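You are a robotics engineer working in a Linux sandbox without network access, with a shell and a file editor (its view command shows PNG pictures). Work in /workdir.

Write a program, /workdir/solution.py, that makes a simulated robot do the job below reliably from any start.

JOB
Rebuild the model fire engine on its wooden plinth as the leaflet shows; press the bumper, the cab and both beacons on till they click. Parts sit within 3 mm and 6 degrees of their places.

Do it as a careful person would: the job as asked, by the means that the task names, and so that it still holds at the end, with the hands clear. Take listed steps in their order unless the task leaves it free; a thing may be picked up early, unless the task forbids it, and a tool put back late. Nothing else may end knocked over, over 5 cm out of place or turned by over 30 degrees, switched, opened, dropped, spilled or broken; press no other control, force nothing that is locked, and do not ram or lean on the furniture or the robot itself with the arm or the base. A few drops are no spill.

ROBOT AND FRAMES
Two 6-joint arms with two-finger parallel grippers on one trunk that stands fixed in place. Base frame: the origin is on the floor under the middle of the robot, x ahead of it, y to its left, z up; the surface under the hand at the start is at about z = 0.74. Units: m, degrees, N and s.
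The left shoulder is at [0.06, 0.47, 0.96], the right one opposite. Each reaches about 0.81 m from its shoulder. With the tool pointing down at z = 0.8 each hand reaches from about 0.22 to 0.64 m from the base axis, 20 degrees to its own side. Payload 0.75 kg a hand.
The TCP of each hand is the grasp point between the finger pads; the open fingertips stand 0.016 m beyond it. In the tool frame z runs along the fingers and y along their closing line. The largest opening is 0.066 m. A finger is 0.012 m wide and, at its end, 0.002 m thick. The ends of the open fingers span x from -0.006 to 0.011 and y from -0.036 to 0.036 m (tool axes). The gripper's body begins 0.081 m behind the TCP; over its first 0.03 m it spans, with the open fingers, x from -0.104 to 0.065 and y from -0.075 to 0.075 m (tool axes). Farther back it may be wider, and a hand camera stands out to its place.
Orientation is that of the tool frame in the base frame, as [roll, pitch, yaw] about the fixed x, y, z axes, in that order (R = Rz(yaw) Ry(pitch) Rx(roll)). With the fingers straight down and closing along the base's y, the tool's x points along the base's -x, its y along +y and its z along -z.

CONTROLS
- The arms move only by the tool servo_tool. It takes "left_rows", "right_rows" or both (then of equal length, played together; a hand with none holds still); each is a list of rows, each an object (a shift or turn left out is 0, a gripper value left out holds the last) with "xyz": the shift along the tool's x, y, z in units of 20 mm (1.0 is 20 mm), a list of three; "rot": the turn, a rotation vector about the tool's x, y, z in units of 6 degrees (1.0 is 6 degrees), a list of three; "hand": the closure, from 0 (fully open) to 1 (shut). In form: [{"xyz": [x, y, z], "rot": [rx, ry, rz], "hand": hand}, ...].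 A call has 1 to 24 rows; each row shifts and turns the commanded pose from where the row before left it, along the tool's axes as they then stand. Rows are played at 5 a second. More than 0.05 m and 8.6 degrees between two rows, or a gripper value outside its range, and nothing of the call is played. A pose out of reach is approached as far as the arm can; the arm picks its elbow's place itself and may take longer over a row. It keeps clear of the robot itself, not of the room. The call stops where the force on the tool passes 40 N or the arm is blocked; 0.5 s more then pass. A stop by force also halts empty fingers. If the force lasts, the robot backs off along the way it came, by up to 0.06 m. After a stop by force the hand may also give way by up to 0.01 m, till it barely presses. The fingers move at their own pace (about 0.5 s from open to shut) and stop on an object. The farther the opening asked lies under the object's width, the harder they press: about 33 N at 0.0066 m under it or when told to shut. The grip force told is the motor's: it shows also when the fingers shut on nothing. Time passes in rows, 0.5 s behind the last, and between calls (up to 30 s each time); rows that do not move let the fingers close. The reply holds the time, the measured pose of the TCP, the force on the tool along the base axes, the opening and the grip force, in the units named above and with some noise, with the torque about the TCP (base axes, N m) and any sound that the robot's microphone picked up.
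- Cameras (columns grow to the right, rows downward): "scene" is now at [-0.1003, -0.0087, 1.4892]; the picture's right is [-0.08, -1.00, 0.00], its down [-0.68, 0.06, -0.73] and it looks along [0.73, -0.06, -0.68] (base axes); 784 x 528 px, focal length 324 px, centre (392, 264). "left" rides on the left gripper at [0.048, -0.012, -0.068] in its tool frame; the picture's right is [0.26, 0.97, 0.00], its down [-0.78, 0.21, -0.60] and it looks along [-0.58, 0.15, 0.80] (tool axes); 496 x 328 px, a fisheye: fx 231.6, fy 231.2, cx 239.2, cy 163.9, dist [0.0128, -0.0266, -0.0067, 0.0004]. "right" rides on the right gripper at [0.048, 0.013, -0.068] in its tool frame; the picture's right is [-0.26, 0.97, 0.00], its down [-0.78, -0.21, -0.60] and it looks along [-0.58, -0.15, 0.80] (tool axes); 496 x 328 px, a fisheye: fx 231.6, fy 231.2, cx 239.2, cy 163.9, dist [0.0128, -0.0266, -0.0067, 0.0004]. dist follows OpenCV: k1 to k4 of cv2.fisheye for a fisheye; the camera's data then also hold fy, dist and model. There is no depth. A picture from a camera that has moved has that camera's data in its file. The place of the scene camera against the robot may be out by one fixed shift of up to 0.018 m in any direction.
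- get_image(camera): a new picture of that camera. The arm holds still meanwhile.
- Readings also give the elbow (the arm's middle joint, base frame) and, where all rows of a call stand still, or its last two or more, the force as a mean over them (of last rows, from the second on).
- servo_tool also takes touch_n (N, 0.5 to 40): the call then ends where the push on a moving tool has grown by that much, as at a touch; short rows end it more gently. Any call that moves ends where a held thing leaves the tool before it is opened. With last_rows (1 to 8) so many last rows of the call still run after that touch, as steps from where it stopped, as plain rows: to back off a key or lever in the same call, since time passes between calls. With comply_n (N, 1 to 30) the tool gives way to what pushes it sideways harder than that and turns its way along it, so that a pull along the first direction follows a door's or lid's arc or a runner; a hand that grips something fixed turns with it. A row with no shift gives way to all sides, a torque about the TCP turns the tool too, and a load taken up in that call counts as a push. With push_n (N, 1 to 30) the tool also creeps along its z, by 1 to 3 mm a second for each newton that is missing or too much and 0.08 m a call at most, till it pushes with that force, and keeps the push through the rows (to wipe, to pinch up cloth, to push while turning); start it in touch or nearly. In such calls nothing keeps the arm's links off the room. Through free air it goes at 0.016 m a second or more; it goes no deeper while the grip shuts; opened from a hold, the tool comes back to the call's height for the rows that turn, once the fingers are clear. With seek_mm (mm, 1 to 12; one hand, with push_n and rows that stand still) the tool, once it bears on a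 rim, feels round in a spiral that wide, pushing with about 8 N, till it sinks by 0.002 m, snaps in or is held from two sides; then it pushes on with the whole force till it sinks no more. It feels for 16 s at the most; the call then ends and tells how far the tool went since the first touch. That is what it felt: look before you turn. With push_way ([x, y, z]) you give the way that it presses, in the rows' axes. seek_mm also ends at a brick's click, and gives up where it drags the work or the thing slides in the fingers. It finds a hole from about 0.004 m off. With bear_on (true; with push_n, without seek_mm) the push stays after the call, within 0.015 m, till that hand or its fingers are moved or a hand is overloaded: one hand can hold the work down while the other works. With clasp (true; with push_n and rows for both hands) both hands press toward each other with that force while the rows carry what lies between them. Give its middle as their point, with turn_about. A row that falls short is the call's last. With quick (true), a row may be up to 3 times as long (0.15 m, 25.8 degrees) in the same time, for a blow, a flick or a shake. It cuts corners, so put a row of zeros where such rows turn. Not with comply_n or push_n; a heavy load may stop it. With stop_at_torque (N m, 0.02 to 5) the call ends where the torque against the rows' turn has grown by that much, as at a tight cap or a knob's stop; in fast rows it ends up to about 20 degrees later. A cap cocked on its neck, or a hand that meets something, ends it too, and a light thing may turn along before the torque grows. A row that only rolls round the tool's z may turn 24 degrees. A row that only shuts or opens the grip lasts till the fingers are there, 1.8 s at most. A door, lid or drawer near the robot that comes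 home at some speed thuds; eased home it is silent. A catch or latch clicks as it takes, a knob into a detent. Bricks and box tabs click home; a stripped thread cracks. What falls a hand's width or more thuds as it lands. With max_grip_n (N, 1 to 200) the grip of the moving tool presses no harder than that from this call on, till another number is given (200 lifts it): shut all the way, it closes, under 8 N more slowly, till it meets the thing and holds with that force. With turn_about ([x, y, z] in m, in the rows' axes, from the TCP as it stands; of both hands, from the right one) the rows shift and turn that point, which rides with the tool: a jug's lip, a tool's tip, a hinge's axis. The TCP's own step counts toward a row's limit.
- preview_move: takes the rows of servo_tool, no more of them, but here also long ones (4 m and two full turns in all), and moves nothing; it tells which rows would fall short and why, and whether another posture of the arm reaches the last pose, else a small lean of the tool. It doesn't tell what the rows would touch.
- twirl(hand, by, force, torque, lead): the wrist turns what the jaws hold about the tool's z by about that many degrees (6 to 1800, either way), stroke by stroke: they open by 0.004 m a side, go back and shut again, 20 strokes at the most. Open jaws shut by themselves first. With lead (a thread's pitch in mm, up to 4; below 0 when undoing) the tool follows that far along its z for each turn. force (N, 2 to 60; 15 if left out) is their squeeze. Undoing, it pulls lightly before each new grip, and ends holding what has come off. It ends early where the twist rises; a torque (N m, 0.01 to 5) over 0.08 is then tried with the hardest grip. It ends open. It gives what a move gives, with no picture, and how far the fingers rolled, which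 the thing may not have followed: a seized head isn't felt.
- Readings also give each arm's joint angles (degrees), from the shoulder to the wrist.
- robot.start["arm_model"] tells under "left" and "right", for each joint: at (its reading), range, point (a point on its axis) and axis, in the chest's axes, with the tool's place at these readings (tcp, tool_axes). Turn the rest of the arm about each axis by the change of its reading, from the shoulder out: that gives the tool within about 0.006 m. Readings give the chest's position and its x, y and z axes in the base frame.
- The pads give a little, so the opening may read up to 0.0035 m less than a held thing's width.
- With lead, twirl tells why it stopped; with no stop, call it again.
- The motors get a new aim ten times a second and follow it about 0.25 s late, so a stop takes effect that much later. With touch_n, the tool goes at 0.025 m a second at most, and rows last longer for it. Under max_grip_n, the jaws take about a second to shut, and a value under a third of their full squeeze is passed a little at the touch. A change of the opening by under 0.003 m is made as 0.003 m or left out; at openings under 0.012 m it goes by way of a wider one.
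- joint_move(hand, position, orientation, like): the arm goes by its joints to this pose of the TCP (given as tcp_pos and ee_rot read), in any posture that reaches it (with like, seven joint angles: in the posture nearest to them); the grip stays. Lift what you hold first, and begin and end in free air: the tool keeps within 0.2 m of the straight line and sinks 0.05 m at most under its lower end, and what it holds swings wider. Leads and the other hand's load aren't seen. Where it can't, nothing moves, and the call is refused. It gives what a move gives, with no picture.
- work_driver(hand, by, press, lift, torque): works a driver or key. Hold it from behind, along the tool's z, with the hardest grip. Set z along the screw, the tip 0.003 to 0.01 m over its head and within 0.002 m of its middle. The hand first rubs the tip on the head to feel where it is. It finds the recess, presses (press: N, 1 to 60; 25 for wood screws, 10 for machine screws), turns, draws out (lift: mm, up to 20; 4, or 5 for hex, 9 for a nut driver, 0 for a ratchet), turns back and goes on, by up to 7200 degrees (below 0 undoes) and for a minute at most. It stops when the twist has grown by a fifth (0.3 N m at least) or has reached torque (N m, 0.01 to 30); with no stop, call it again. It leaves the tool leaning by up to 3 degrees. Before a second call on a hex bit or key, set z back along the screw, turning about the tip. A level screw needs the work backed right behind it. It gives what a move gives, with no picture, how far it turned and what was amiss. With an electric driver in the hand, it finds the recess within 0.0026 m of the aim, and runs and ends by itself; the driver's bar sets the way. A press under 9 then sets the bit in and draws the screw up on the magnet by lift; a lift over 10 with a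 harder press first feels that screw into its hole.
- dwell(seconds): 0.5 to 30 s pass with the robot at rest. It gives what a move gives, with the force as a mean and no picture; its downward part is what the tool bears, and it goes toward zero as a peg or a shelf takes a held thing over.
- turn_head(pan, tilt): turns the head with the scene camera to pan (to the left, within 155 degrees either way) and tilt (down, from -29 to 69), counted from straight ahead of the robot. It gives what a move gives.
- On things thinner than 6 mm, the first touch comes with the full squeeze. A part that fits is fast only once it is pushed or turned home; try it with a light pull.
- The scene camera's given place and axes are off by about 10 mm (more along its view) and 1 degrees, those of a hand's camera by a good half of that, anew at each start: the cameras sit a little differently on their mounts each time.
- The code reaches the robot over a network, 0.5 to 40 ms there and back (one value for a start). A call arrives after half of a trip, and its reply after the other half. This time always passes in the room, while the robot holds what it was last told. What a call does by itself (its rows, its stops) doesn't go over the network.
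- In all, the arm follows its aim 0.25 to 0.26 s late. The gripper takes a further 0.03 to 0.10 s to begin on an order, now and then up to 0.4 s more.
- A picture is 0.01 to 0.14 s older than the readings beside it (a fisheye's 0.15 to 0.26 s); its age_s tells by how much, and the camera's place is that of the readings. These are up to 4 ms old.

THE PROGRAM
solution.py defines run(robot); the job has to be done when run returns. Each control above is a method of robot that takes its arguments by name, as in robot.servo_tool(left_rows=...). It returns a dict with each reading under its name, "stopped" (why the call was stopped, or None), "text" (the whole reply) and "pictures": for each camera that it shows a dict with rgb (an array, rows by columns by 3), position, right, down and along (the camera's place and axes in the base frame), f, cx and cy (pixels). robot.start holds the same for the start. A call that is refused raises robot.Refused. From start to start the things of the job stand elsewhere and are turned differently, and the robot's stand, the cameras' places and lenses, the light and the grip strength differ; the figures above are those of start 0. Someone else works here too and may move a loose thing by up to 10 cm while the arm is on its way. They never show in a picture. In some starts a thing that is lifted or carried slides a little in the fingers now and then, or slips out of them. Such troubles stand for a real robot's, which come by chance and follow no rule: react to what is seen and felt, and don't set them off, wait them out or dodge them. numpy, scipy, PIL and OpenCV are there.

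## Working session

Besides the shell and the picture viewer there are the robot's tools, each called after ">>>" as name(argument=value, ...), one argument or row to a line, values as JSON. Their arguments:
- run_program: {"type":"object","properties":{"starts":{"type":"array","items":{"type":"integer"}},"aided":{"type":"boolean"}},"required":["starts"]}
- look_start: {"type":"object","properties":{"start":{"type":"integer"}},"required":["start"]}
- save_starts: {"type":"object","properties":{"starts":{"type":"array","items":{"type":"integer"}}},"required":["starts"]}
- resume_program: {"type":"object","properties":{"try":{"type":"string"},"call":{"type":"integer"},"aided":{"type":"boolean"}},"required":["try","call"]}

Start 0 reads:
time: 0.0
left_tcp_pos: [0.3403, 0.0919, 0.9787]
left_ee_rot: [179.1, -0.6, 179.8]
left_force: [0.0, -0.2, 0.1]
left_wrist_torque: [-0.04, 0.0, 0.05]
left_gripper_width: 0.066
left_grasp_force: 0.1
left_joint angles: [53.5, 24.0, 0.0, 72.1, 0.0, 85.0, 53.2]
left_elbow: [0.1649, 0.3281, 1.21]
right_tcp_pos: [0.3101, -0.1692, 1.0593]
right_ee_rot: [-179.4, -0.6, -179.7]
right_force: [0.5, -0.3, 0.4]
right_wrist_torque: [0.0, 0.01, 0.0]
right_gripper_width: 0.066
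right_grasp_force: 0.0
right_joint angles: [50.2, 6.7, 0.0, 81.8, 0.1, 92.4, 49.9]
right_elbow: [0.12, -0.398, 1.2511]
chest position: [0.0001, 0.0001, 0.9598]
chest axes: [[1.0, 0.0004, 0.0], [-0.0004, 1.0, 0.0], [0.0, 0.0, 1.0]]
head pan, tilt: [-4.6, 43.1]
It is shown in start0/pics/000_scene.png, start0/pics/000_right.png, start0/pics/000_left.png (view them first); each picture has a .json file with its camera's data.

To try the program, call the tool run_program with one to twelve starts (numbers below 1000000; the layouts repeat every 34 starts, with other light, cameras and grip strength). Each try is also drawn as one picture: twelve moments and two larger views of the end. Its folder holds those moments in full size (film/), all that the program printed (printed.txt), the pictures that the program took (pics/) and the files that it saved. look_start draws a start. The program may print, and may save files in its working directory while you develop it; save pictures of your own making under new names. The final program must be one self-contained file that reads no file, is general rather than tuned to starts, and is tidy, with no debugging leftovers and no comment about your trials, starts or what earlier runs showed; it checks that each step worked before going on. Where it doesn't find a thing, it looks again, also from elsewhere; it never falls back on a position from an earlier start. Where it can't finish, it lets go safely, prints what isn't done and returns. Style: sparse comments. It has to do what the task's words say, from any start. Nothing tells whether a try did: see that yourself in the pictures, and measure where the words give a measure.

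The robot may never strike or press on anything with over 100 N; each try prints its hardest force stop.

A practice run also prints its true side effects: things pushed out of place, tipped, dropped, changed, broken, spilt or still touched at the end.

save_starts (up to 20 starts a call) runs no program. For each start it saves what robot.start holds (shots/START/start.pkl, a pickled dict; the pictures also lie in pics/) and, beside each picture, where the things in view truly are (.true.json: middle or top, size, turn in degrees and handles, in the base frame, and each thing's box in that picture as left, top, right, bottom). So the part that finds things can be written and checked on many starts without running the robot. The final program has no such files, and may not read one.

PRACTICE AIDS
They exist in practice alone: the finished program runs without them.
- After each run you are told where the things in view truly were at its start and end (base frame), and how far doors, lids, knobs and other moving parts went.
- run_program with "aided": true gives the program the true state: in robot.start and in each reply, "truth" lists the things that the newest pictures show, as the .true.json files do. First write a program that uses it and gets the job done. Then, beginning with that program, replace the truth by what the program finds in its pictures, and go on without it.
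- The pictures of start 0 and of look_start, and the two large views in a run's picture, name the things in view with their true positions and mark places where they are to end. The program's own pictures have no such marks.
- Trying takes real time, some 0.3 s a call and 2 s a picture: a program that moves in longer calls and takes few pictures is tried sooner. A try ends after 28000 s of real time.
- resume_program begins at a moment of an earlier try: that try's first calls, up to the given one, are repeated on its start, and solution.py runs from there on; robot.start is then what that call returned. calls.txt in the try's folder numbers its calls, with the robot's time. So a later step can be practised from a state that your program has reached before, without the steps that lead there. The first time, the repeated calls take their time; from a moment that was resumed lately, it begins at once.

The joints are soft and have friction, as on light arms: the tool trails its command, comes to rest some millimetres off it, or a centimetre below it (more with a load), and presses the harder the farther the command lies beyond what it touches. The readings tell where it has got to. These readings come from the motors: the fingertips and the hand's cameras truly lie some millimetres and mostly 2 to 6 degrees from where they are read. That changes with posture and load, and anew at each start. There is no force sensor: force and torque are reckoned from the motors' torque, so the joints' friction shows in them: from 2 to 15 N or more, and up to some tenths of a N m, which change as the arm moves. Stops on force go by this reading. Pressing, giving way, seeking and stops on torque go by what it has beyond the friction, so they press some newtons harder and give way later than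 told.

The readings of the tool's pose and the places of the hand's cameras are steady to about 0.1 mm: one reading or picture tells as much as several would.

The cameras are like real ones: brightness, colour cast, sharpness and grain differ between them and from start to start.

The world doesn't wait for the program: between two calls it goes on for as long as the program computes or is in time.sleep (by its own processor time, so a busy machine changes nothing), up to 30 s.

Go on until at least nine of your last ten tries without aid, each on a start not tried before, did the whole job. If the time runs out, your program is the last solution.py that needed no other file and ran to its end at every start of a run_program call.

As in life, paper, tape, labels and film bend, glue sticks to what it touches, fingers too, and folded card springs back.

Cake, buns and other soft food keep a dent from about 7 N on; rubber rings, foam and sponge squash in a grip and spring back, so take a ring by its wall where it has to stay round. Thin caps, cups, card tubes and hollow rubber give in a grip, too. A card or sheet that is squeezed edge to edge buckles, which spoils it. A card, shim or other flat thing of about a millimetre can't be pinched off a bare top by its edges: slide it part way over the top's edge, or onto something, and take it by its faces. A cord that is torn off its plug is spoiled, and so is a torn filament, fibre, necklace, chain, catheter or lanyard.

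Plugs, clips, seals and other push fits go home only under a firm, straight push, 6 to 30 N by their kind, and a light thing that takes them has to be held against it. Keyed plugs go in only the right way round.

```bash
cd /workdir; ls -laR . | head -60; nproc; free -g; python3 -c "import sys, numpy, scipy, cv2, PIL; print(sys.version, numpy.__version__, scipy.__version__, cv2.__version__, PIL.__version__)"
```

```text
.:
total 16
drwxr-xr-x  4 agent agent 4096 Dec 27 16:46 .
drwxr-xr-x 22 root  root  4096 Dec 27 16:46 ..
drwxr-xr-x  2 agent agent 4096 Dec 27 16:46 pics
drwxr-xr-x  3 agent agent 4096 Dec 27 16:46 start0

./pics:
total 8
drwxr-xr-x 2 agent agent 4096 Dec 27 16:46 .
drwxr-xr-x 4 agent agent 4096 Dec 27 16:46 ..

./start0:
total 12
drwxr-xr-x 3 agent agent 4096 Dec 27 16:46 .
drwxr-xr-x 4 agent agent 4096 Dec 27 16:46 ..
drwxr-xr-x 2 agent agent 4096 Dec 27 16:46 pics

./start0/pics:
total 1116
drwxr-xr-x 2 agent agent   4096 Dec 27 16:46 .
drwxr-xr-x 3 agent agent   4096 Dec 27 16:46 ..
-rw-r--r-- 1 agent agent    273 Jan  1  1970 000_left.json
-rw-r--r-- 1 agent agent 257536 Jan  1  1970 000_left.png
-rw-r--r-- 1 agent agent    275 Jan  1  1970 000_right.json
-rw-r--r-- 1 agent agent 211437 Jan  1  1970 000_right.png
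-rw-r--r-- 1 agent agent    200 Jan  1  1970 000_scene.json
-rw-r--r-- 1 agent agent 650558 Jan  1  1970 000_scene.png
2
               total        used        free      shared  buff/cache   available
Mem:               3           0           3           0           0           3
Swap:              0           0           0
3.13.15 (main, Aug  5 2026, 12:25:43) [GCC 15.3.0] 2.3.5 1.16.1 4.12.0 12.3.0
```

View /workdir/start0/pics/000_scene.png

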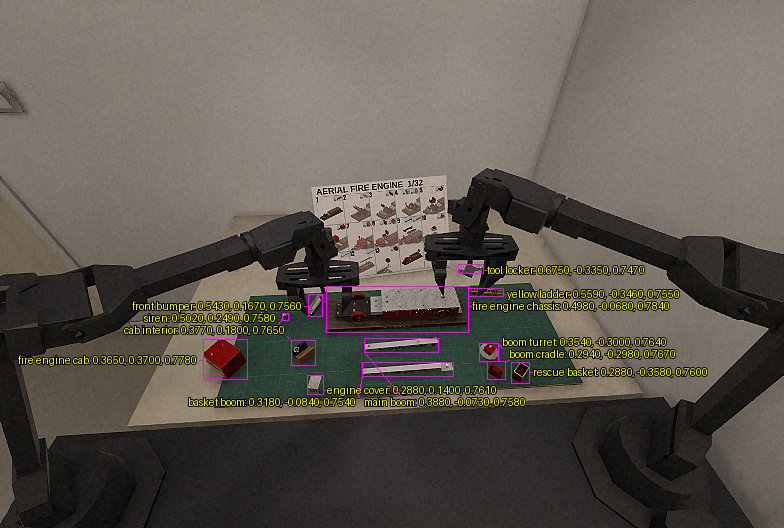

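View /workdir/start0/pics/000_right.png

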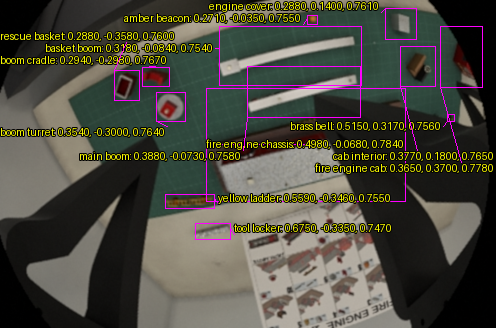

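View /workdir/start0/pics/000_left.png

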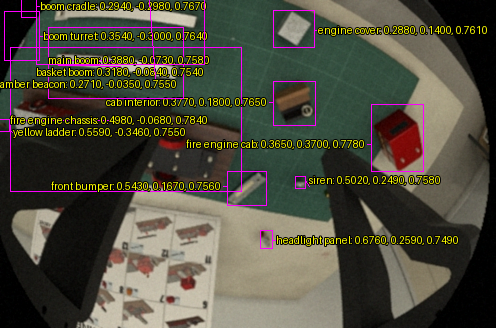

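>>> save_starts(
  starts=[0,1,2,3,4,5,6,7,8,9,10,11,12,13,14,15,16,17,18,19],
)

```text
shots/0: start.pkl, pics/000_scene.true.json, pics/000_right.true.json, pics/000_left.true.json
shots/1: start.pkl, pics/000_scene.true.json, pics/000_right.true.json, pics/000_left.true.json
shots/2: start.pkl, pics/000_scene.true.json, pics/000_right.true.json, pics/000_left.true.json
shots/3: start.pkl, pics/000_scene.true.json, pics/000_right.true.json, pics/000_left.true.json
shots/4: start.pkl, pics/000_scene.true.json, pics/000_right.true.json, pics/000_left.true.json
shots/5: start.pkl, pics/000_scene.true.json, pics/000_right.true.json, pics/000_left.true.json
shots/6: start.pkl, pics/000_scene.true.json, pics/000_right.true.json, pics/000_left.true.json
shots/7: start.pkl, pics/000_scene.true.json, pics/000_right.true.json, pics/000_left.true.json
shots/8: start.pkl, pics/000_scene.true.json, pics/000_right.true.json, pics/000_left.true.json
shots/9: start.pkl, pics/000_scene.true.json, pics/000_right.true.json, pics/000_left.true.json
shots/10: start.pkl, pics/000_scene.true.json, pics/000_right.true.json, pics/000_left.true.json
shots/11: start.pkl, pics/000_scene.true.json, pics/000_right.true.json, pics/000_left.true.json
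shots/12: start.pkl, pics/000_scene.true.json, pics/000_right.true.json, pics/000_left.true.json
shots/13: start.pkl, pics/000_scene.true.json, pics/000_right.true.json, pics/000_left.true.json
shots/14: start.pkl, pics/000_scene.true.json, pics/000_right.true.json, pics/000_left.true.json
shots/15: start.pkl, pics/000_scene.true.json, pics/000_right.true.json, pics/000_left.true.json
shots/16: start.pkl, pics/000_scene.true.json, pics/000_right.true.json, pics/000_left.true.json
shots/17: start.pkl, pics/000_scene.true.json, pics/000_right.true.json, pics/000_left.true.json
shots/18: start.pkl, pics/000_scene.true.json, pics/000_right.true.json, pics/000_left.true.json
shots/19: start.pkl, pics/000_scene.true.json, pics/000_right.true.json, pics/000_left.true.json
```

```bash
cd /workdir; cat start0/pics/*.json; ls -R shots | head -40
```

```text
{"position": [0.2926, 0.0775, 1.0464], "right": [-0.2508, 0.9679, 0.0168], "down": [0.7828, 0.1927, 0.5916], "along": [0.5694, 0.1615, -0.806], "f": 231.6, "cx": 239.2, "cy": 163.9, "fy": 231.2, "dist": [0.0128, -0.0266, -0.0067, 0.0004], "model": "fisheye", "age_s": 0.16}{"position": [0.2625, -0.1564, 1.1281], "right": [0.2524, 0.9675, -0.0134], "down": [0.7825, -0.196, 0.591], "along": [0.5692, -0.1596, -0.8066], "f": 231.6, "cx": 239.2, "cy": 163.9, "fy": 231.2, "dist": [0.0128, -0.0266, -0.0067, 0.0004], "model": "fisheye", "age_s": 0.18}{"position": [-0.1003, -0.0087, 1.4892], "right": [-0.0806, -0.9967, 0.0], "down": [-0.6805, 0.055, -0.7306], "along": [0.7283, -0.0589, -0.6828], "f": 324.2, "cx": 392.0, "cy": 264.0, "age_s": 0.035}shots:
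0
1
10
11
12
13
14
15
16
17
18
19
2
3
4
5
6
7
8
9

shots/0:
pics
start.pkl

shots/0/pics:
000_left.json
000_left.png
000_left.true.json
000_right.json
000_right.png
000_right.true.json
000_scene.json
000_scene.png
000_scene.true.json

shots/1:
pics
start.pkl
```

```bash
cd /workdir; cat shots/0/pics/000_scene.true.json; echo; echo; cat shots/0/pics/000_left.true.json; echo; python3 -c "
import pickle
s=pickle.load(open('shots/0/start.pkl','rb'))
for k,v in s.items():
    if k=='pictures':
        for c,p in v.items(): print(c,{a:(b if a!='rgb' else b.shape) for a,b in p.items()})
    else: print(k,':',v)
"
```

```text
{"time_s": 0.0, "things": [{"name": "fire engine chassis", "centre": [0.498, -0.068, 0.784], "size": [0.392, 0.112, 0.072], "yaw": -90.0, "tilt": 0, "foot_top_z": [0.748, 0.82], "box": [326, 286, 468, 332]}, {"name": "headlight panel", "centre": [0.676, 0.259, 0.749], "size": [0.008, 0.04, 0.019], "yaw": -47.0, "tilt": 0, "foot_top_z": [0.74, 0.759]}, {"name": "brass bell", "centre": [0.515, 0.317, 0.756], "size": [0.013, 0.013, 0.017], "yaw": 123.0, "tilt": 0, "foot_top_z": [0.748, 0.765]}, {"name": "siren", "centre": [0.502, 0.249, 0.758], "size": [0.015, 0.012, 0.019], "yaw": -76.0, "tilt": 0, "foot_top_z": [0.748, 0.767], "box": [282, 313, 288, 320]}, {"name": "cab interior", "centre": [0.377, 0.18, 0.765], "size": [0.043, 0.044, 0.034], "yaw": -137.0, "tilt": 0, "foot_top_z": [0.748, 0.782], "box": [291, 340, 315, 365]}, {"name": "engine cover", "centre": [0.288, 0.14, 0.761], "size": [0.026, 0.032, 0.026], "yaw": -101.0, "tilt": 0, "foot_top_z": [0.748, 0.774], "box": [307, 375, 323, 394]}, {"name": "tool locker", "centre": [0.675, -0.335, 0.747], "size": [0.09, 0.016, 0.014], "yaw": 95.0, "tilt": 0, "foot_top_z": [0.74, 0.754], "box": [458, 264, 483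, 273]}, {"name": "yellow ladder", "centre": [0.559, -0.346, 0.755], "size": [0.104, 0.015, 0.014], "yaw": -99.0, "tilt": 0, "foot_top_z": [0.748, 0.762], "box": [468, 288, 503, 296]}, {"name": "boom cradle", "centre": [0.294, -0.298, 0.767], "size": [0.012, 0.032, 0.038], "yaw": -36.0, "tilt": 0, "foot_top_z": [0.748, 0.786], "box": [487, 361, 505, 379]}, {"name": "boom turret", "centre": [0.354, -0.3, 0.764], "size": [0.048, 0.048, 0.033], "yaw": -144.0, "tilt": 0, "foot_top_z": [0.748, 0.781], "box": [479, 343, 498, 361]}, {"name": "main boom", "centre": [0.388, -0.073, 0.758], "size": [0.194, 0.016, 0.021], "yaw": -87.0, "tilt": 0, "foot_top_z": [0.748, 0.769], "box": [364, 338, 438, 352]}, {"name": "basket boom", "centre": [0.318, -0.084, 0.754], "size": [0.228, 0.022, 0.012], "yaw": -89.0, "tilt": 0, "foot_top_z": [0.748, 0.76], "box": [362, 362, 453, 376]}, {"name": "rescue basket", "centre": [0.288, -0.358, 0.76], "size": [0.024, 0.036, 0.025], "yaw": -136.0, "tilt": 0, "foot_top_z": [0.748, 0.773], "box": [511, 362, 529, 383]}, {"name": "front bumper", "centre": [0.543, 0.167, 0.756], "size": [0.023, 0.077, 0.017], "yaw": 67.0, "tilt": 0, "foot_top_z": [0.748, 0.765], "box": [308, 294, 322, 316]}, {"name": "fire engine cab", "centre": [0.365, 0.37, 0.778], "size": [0.075, 0.058, 0.06], "yaw": -125.0, "tilt": 0, "foot_top_z": [0.748, 0.808], "box": [203, 339, 247, 379]}, {"name": "amber beacon", "centre": [0.271, -0.035, 0.755], "size": [0.012, 0.012, 0.014], "yaw": -62.0, "tilt": 0, "foot_top_z": [0.748, 0.762]}]}

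{"time_s": 0.0, "things": [{"name": "fire engine chassis", "centre": [0.498, -0.068, 0.784], "size": [0.392, 0.112, 0.072], "yaw": -90.0, "tilt": 0, "foot_top_z": [0.748, 0.82], "box": [10, 47, 241, 191]}, {"name": "headlight panel", "centre": [0.676, 0.259, 0.749], "size": [0.008, 0.04, 0.019], "yaw": -47.0, "tilt": 0, "foot_top_z": [0.74, 0.759], "box": [260, 230, 272, 248]}, {"name": "brass bell", "centre": [0.515, 0.317, 0.756], "size": [0.013, 0.013, 0.017], "yaw": 123.0, "tilt": 0, "foot_top_z": [0.748, 0.765]}, {"name": "siren", "centre": [0.502, 0.249, 0.758], "size": [0.015, 0.012, 0.019], "yaw": -76.0, "tilt": 0, "foot_top_z": [0.748, 0.767], "box": [295, 176, 305, 188]}, {"name": "cab interior", "centre": [0.377, 0.18, 0.765], "size": [0.043, 0.044, 0.034], "yaw": -137.0, "tilt": 0, "foot_top_z": [0.748, 0.782], "box": [273, 81, 315, 125]}, {"name": "engine cover", "centre": [0.288, 0.14, 0.761], "size": [0.026, 0.032, 0.026], "yaw": -101.0, "tilt": 0, "foot_top_z": [0.748, 0.774], "box": [273, 10, 314, 47]}, {"name": "tool locker", "centre": [0.675, -0.335, 0.747], "size": [0.09, 0.016, 0.014], "yaw": 95.0, "tilt": 0, "foot_top_z": [0.74, 0.754]}, {"name": "yellow ladder", "centre": [0.559, -0.346, 0.755], "size": [0.104, 0.015, 0.014], "yaw": -99.0, "tilt": 0, "foot_top_z": [0.748, 0.762], "box": [-3, 119, 9, 131]}, {"name": "boom cradle", "centre": [0.294, -0.298, 0.767], "size": [0.012, 0.032, 0.038], "yaw": -36.0, "tilt": 0, "foot_top_z": [0.748, 0.786], "box": [21, -2, 36, 17]}, {"name": "boom turret", "centre": [0.354, -0.3, 0.764], "size": [0.048, 0.048, 0.033], "yaw": -144.0, "tilt": 0, "foot_top_z": [0.748, 0.781], "box": [4, 11, 39, 60]}, {"name": "main boom", "centre": [0.388, -0.073, 0.758], "size": [0.194, 0.016, 0.021], "yaw": -87.0, "tilt": 0,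 "foot_top_z": [0.748, 0.769], "box": [48, 27, 183, 98]}, {"name": "basket boom", "centre": [0.318, -0.084, 0.754], "size": [0.228, 0.022, 0.012], "yaw": -89.0, "tilt": 0, "foot_top_z": [0.748, 0.76], "box": [36, -35, 204, 64]}, {"name": "rescue basket", "centre": [0.288, -0.358, 0.76], "size": [0.024, 0.036, 0.025], "yaw": -136.0, "tilt": 0, "foot_top_z": [0.748, 0.773]}, {"name": "front bumper", "centre": [0.543, 0.167, 0.756], "size": [0.023, 0.077, 0.017], "yaw": 67.0, "tilt": 0, "foot_top_z": [0.748, 0.765], "box": [227, 171, 266, 205]}, {"name": "fire engine cab", "centre": [0.365, 0.37, 0.778], "size": [0.075, 0.058, 0.06], "yaw": -125.0, "tilt": 0, "foot_top_z": [0.748, 0.808], "box": [371, 104, 423, 171]}, {"name": "amber beacon", "centre": [0.271, -0.035, 0.755], "size": [0.012, 0.012, 0.014], "yaw": -62.0, "tilt": 0, "foot_top_z": [0.748, 0.762], "box": [148, -25, 163, -13]}]}
stopped : None
text : time: 0.0
left_tcp_pos: [0.3403, 0.0919, 0.9787]
left_ee_rot: [179.1, -0.6, 179.8]
left_force: [0.0, -0.2, 0.1]
left_wrist_torque: [-0.04, 0.0, 0.05]
left_gripper_width: 0.066
left_grasp_force: 0.1
left_joint angles: [53.5, 24.0, 0.0, 72.1, 0.0, 85.0, 53.2]
left_elbow: [0.1649, 0.3281, 1.21]
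right_tcp_pos: [0.3101, -0.1692, 1.0593]
right_ee_rot: [-179.4, -0.6, -179.7]
right_force: [0.5, -0.3, 0.4]
right_wrist_torque: [0.0, 0.01, 0.0]
right_gripper_width: 0.066
right_grasp_force: 0.0
right_joint angles: [50.2, 6.7, 0.0, 81.8, 0.1, 92.4, 49.9]
right_elbow: [0.12, -0.398, 1.2511]
chest position: [0.0001, 0.0001, 0.9598]
chest axes: [[1.0, 0.0004, 0.0], [-0.0004, 1.0, 0.0], [0.0, 0.0, 1.0]]
head pan, tilt: [-4.6, 43.1]
time : 0.0
left_tcp_pos : [0.3403, 0.0919, 0.9787]
left_ee_rot : [179.1, -0.6, 179.8]
left_force : [0.0, -0.2, 0.1]
left_wrist_torque : [-0.04, 0.0, 0.05]
left_gripper_width : 0.066
left_grasp_force : 0.1
left_joint angles : [53.5, 24.0, 0.0, 72.1, 0.0, 85.0, 53.2]
left_elbow : [0.1649, 0.3281, 1.21]
right_tcp_pos : [0.3101, -0.1692, 1.0593]
right_ee_rot : [-179.4, -0.6, -179.7]
right_force : [0.5, -0.3, 0.4]
right_wrist_torque : [0.0, 0.01, 0.0]
right_gripper_width : 0.066
right_grasp_force : 0.0
right_joint angles : [50.2, 6.7, 0.0, 81.8, 0.1, 92.4, 49.9]
right_elbow : [0.12, -0.398, 1.2511]
chest position : [0.0001, 0.0001, 0.9598]
chest axes : [[1.0, 0.0004, 0.0], [-0.0004, 1.0, 0.0], [0.0, 0.0, 1.0]]
head pan, tilt : [-4.6, 43.1]
scene {'position': array([-0.1003, -0.0087,  1.4892]), 'right': array([-0.0806, -0.9967,  0.    ]), 'down': array([-0.6805,  0.055 , -0.7306]), 'along': array([ 0.7283, -0.0589, -0.6828]), 'f': 324.2, 'cx': 392.0, 'cy': 264.0, 'age_s': 0.035, 'rgb': (528, 784, 3)}
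right {'position': array([ 0.2625, -0.1564,  1.1281]), 'right': array([ 0.2524,  0.9675, -0.0134]), 'down': array([ 0.7825, -0.196 ,  0.591 ]), 'along': array([ 0.5692, -0.1596, -0.8066]), 'f': 231.6, 'cx': 239.2, 'cy': 163.9, 'fy': 231.2, 'dist': array([ 0.0128, -0.0266, -0.0067,  0.0004]), 'model': 'fisheye', 'age_s': 0.18, 'rgb': (328, 496, 3)}
left {'position': array([0.2926, 0.0775, 1.0464]), 'right': array([-0.2508,  0.9679,  0.0168]), 'down': array([0.7828, 0.1927, 0.5916]), 'along': array([ 0.5694,  0.1615, -0.806 ]), 'f': 231.6, 'cx': 239.2, 'cy': 163.9, 'fy': 231.2, 'dist': array([ 0.0128, -0.0266, -0.0067,  0.0004]), 'model': 'fisheye', 'age_s': 0.16, 'rgb': (328, 496, 3)}
arm_model : {'left': {'at': [53.47, 23.95, 0.01, 72.11, -0.01, 85.0, 53.18], 'range': [[-175.0, 175.0], [-104.0, 70.0], [0.0, 0.0], [2.0, 178.0], [-175.0, 175.0], [-105.0, 126.0], [-175.0, 175.0]], 'point': [[0.06, 0.47, -0.048], [0.06, 0.47, 0.0], [0.06, 0.47, 0.0], [0.1649, 0.3284, 0.25], [0.2833, 0.1686, 0.2289], [0.3425, 0.0887, 0.2183], [0.3413, 0.0902, 0.1136]], 'axis': [[0.0, 0.0, -1.0], [0.8035, 0.5952, 0.0], [0.0, 0.0, 0.0], [0.8035, 0.5952, 0.0], [-0.5919, 0.7991, 0.1056], [0.8035, 0.5952, 0.0001], [0.0109, -0.0149, 0.9998]], 'slides': [False, False, False, False, False, False, False], 'tcp': [0.3404, 0.0917, 0.0186], 'tool_axes': [[-0.9999, 0.0043, 0.0102], [0.0044, 0.9999, 0.0149], [-0.0101, 0.0149, -0.9998]]}, 'right': {'at': [50.22, 6.68, 0.0, 81.75, 0.08, 92.43, 49.91], 'range': [[-175.0, 175.0], [-104.0, 70.0], [0.0, 0.0], [2.0, 178.0], [-175.0, 175.0], [-105.0, 126.0], [-175.0, 175.0]], 'point': [[0.06, -0.47, -0.048], [0.06, -0.47, 0.0], [0.06, -0.47, 0.0], [0.1202, -0.3977, 0.291], [0.2481, -0.2441, 0.2965], [0.312, -0.1672, 0.2992], [0.3109, -0.1684, 0.1945]], 'axis': [[0.0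, 0.0, 1.0], [-0.7685, 0.6398, 0.0], [0.0, 0.0, 0.0], [-0.7685, 0.6398, 0.0], [0.6396, 0.7682, 0.0274], [-0.7686, 0.6398, 0.0014], [-0.0107, -0.0106, -0.9999]], 'slides': [False, False, False, False, False, False, False], 'tcp': [0.31, -0.1694, 0.0995], 'tool_axes': [[-0.9999, -0.0047, 0.0099], [-0.0048, 0.9999, -0.0106], [-0.0099, -0.0106, -0.9999]]}}
```

```bash
cd /workdir; mkdir -p v; python3 -c "
from PIL import Image
im=Image.open('shots/0/pics/000_scene.png'); im.crop((160,160,620,430)).resize((1840,1080),Image.LANCZOS).save('v/a.png')
im=Image.open('shots/0/pics/000_right.png'); im.resize((1488,984),Image.LANCZOS).save('v/b.png')
"
```

```text
(no output)
```

View /workdir/v/a.png

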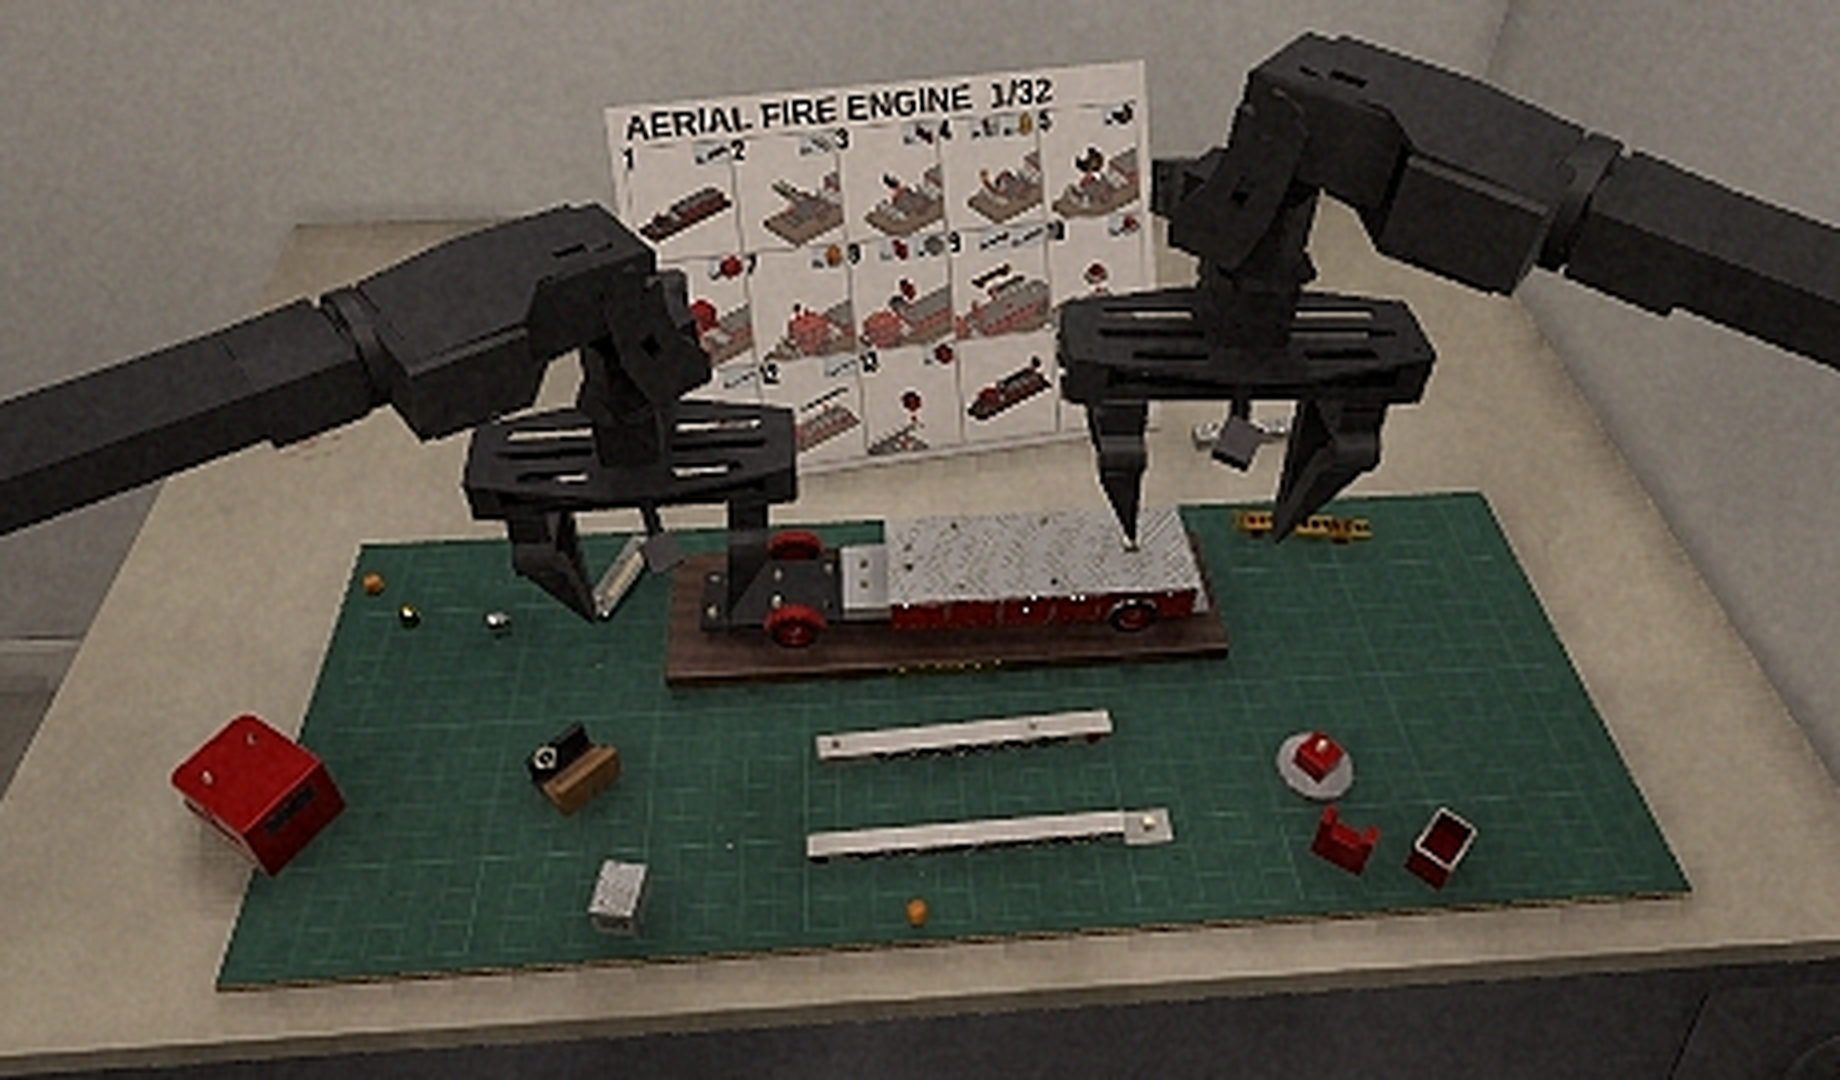

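View /workdir/v/b.png

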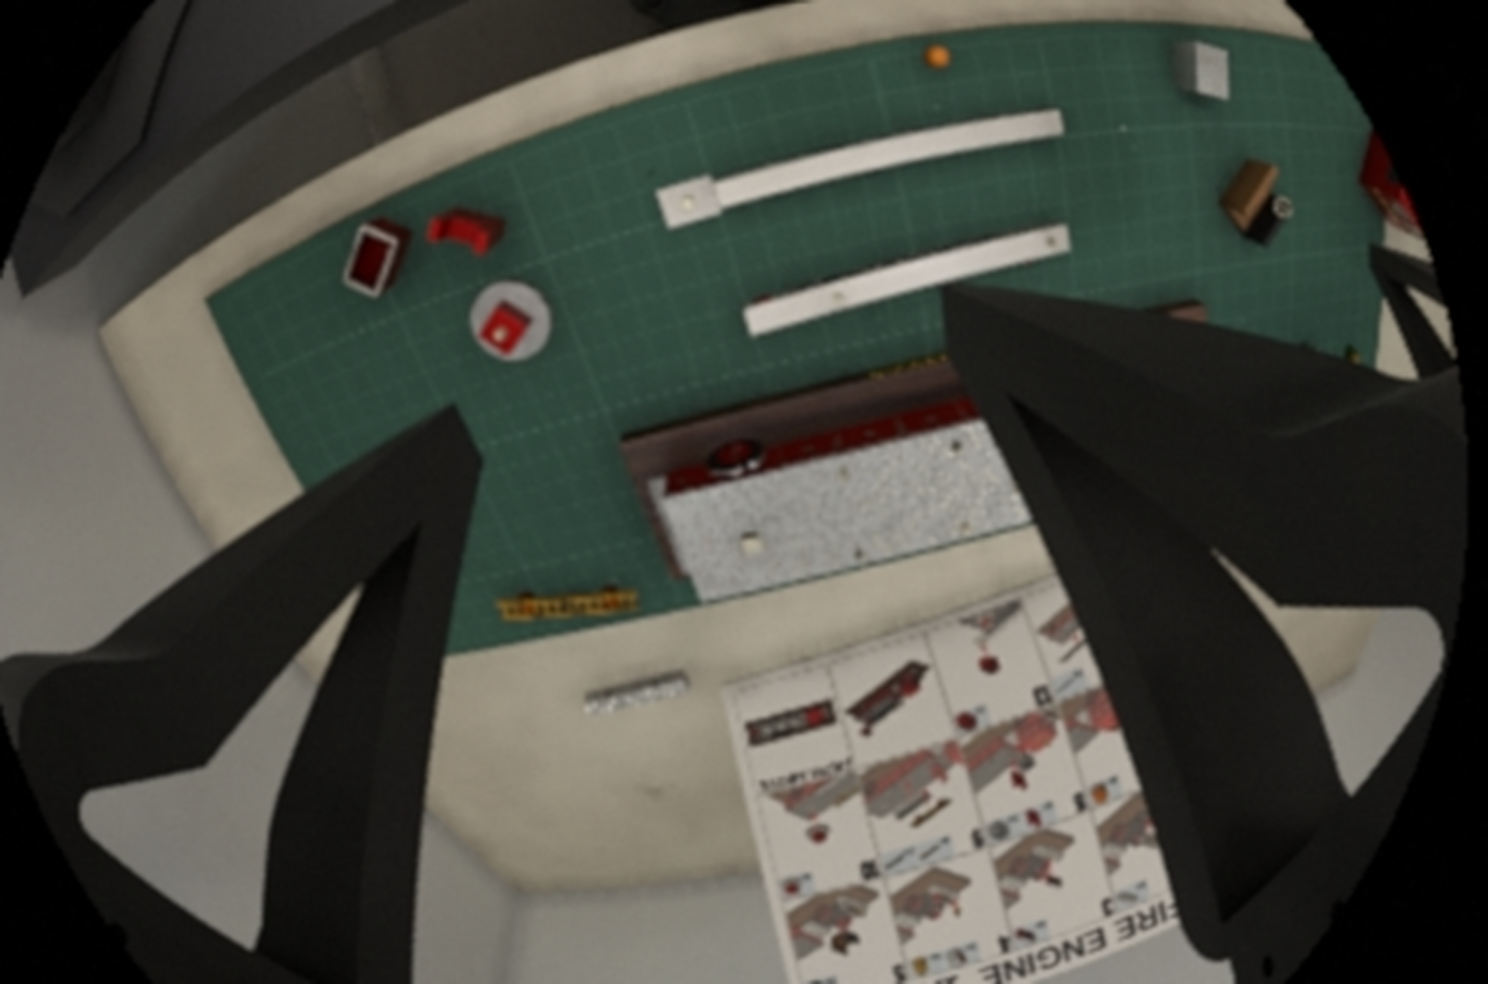

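>>> save_starts(
  starts=[20,21,22,23,24,25,26,27,28,29,30,31,32,33],
)

```text
shots/20: start.pkl, pics/000_scene.true.json, pics/000_right.true.json, pics/000_left.true.json
shots/21: start.pkl, pics/000_scene.true.json, pics/000_right.true.json, pics/000_left.true.json
shots/22: start.pkl, pics/000_scene.true.json, pics/000_right.true.json, pics/000_left.true.json
shots/23: start.pkl, pics/000_scene.true.json, pics/000_right.true.json, pics/000_left.true.json
shots/24: start.pkl, pics/000_scene.true.json, pics/000_right.true.json, pics/000_left.true.json
shots/25: start.pkl, pics/000_scene.true.json, pics/000_right.true.json, pics/000_left.true.json
shots/26: start.pkl, pics/000_scene.true.json, pics/000_right.true.json, pics/000_left.true.json
shots/27: start.pkl, pics/000_scene.true.json, pics/000_right.true.json, pics/000_left.true.json
shots/28: start.pkl, pics/000_scene.true.json, pics/000_right.true.json, pics/000_left.true.json
shots/29: start.pkl, pics/000_scene.true.json, pics/000_right.true.json, pics/000_left.true.json
shots/30: start.pkl, pics/000_scene.true.json, pics/000_right.true.json, pics/000_left.true.json
shots/31: start.pkl, pics/000_scene.true.json, pics/000_right.true.json, pics/000_left.true.json
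shots/32: start.pkl, pics/000_scene.true.json, pics/000_right.true.json, pics/000_left.true.json
shots/33: start.pkl, pics/000_scene.true.json, pics/000_right.true.json, pics/000_left.true.json
```

```bash
cd /workdir; python3 -c "
from PIL import Image
W=Image.new('RGB',(1920,1200))
for i in range(12):
    im=Image.open(f'shots/{i+1}/pics/000_scene.png').crop((130,140,670,440)).resize((640,300*640//540),Image.LANCZOS).crop((0,20,640,320))
    W.paste(im,((i%3)*640,(i//3)*300))
W.save('v/a.png')
"
```

```text
(no output)
```

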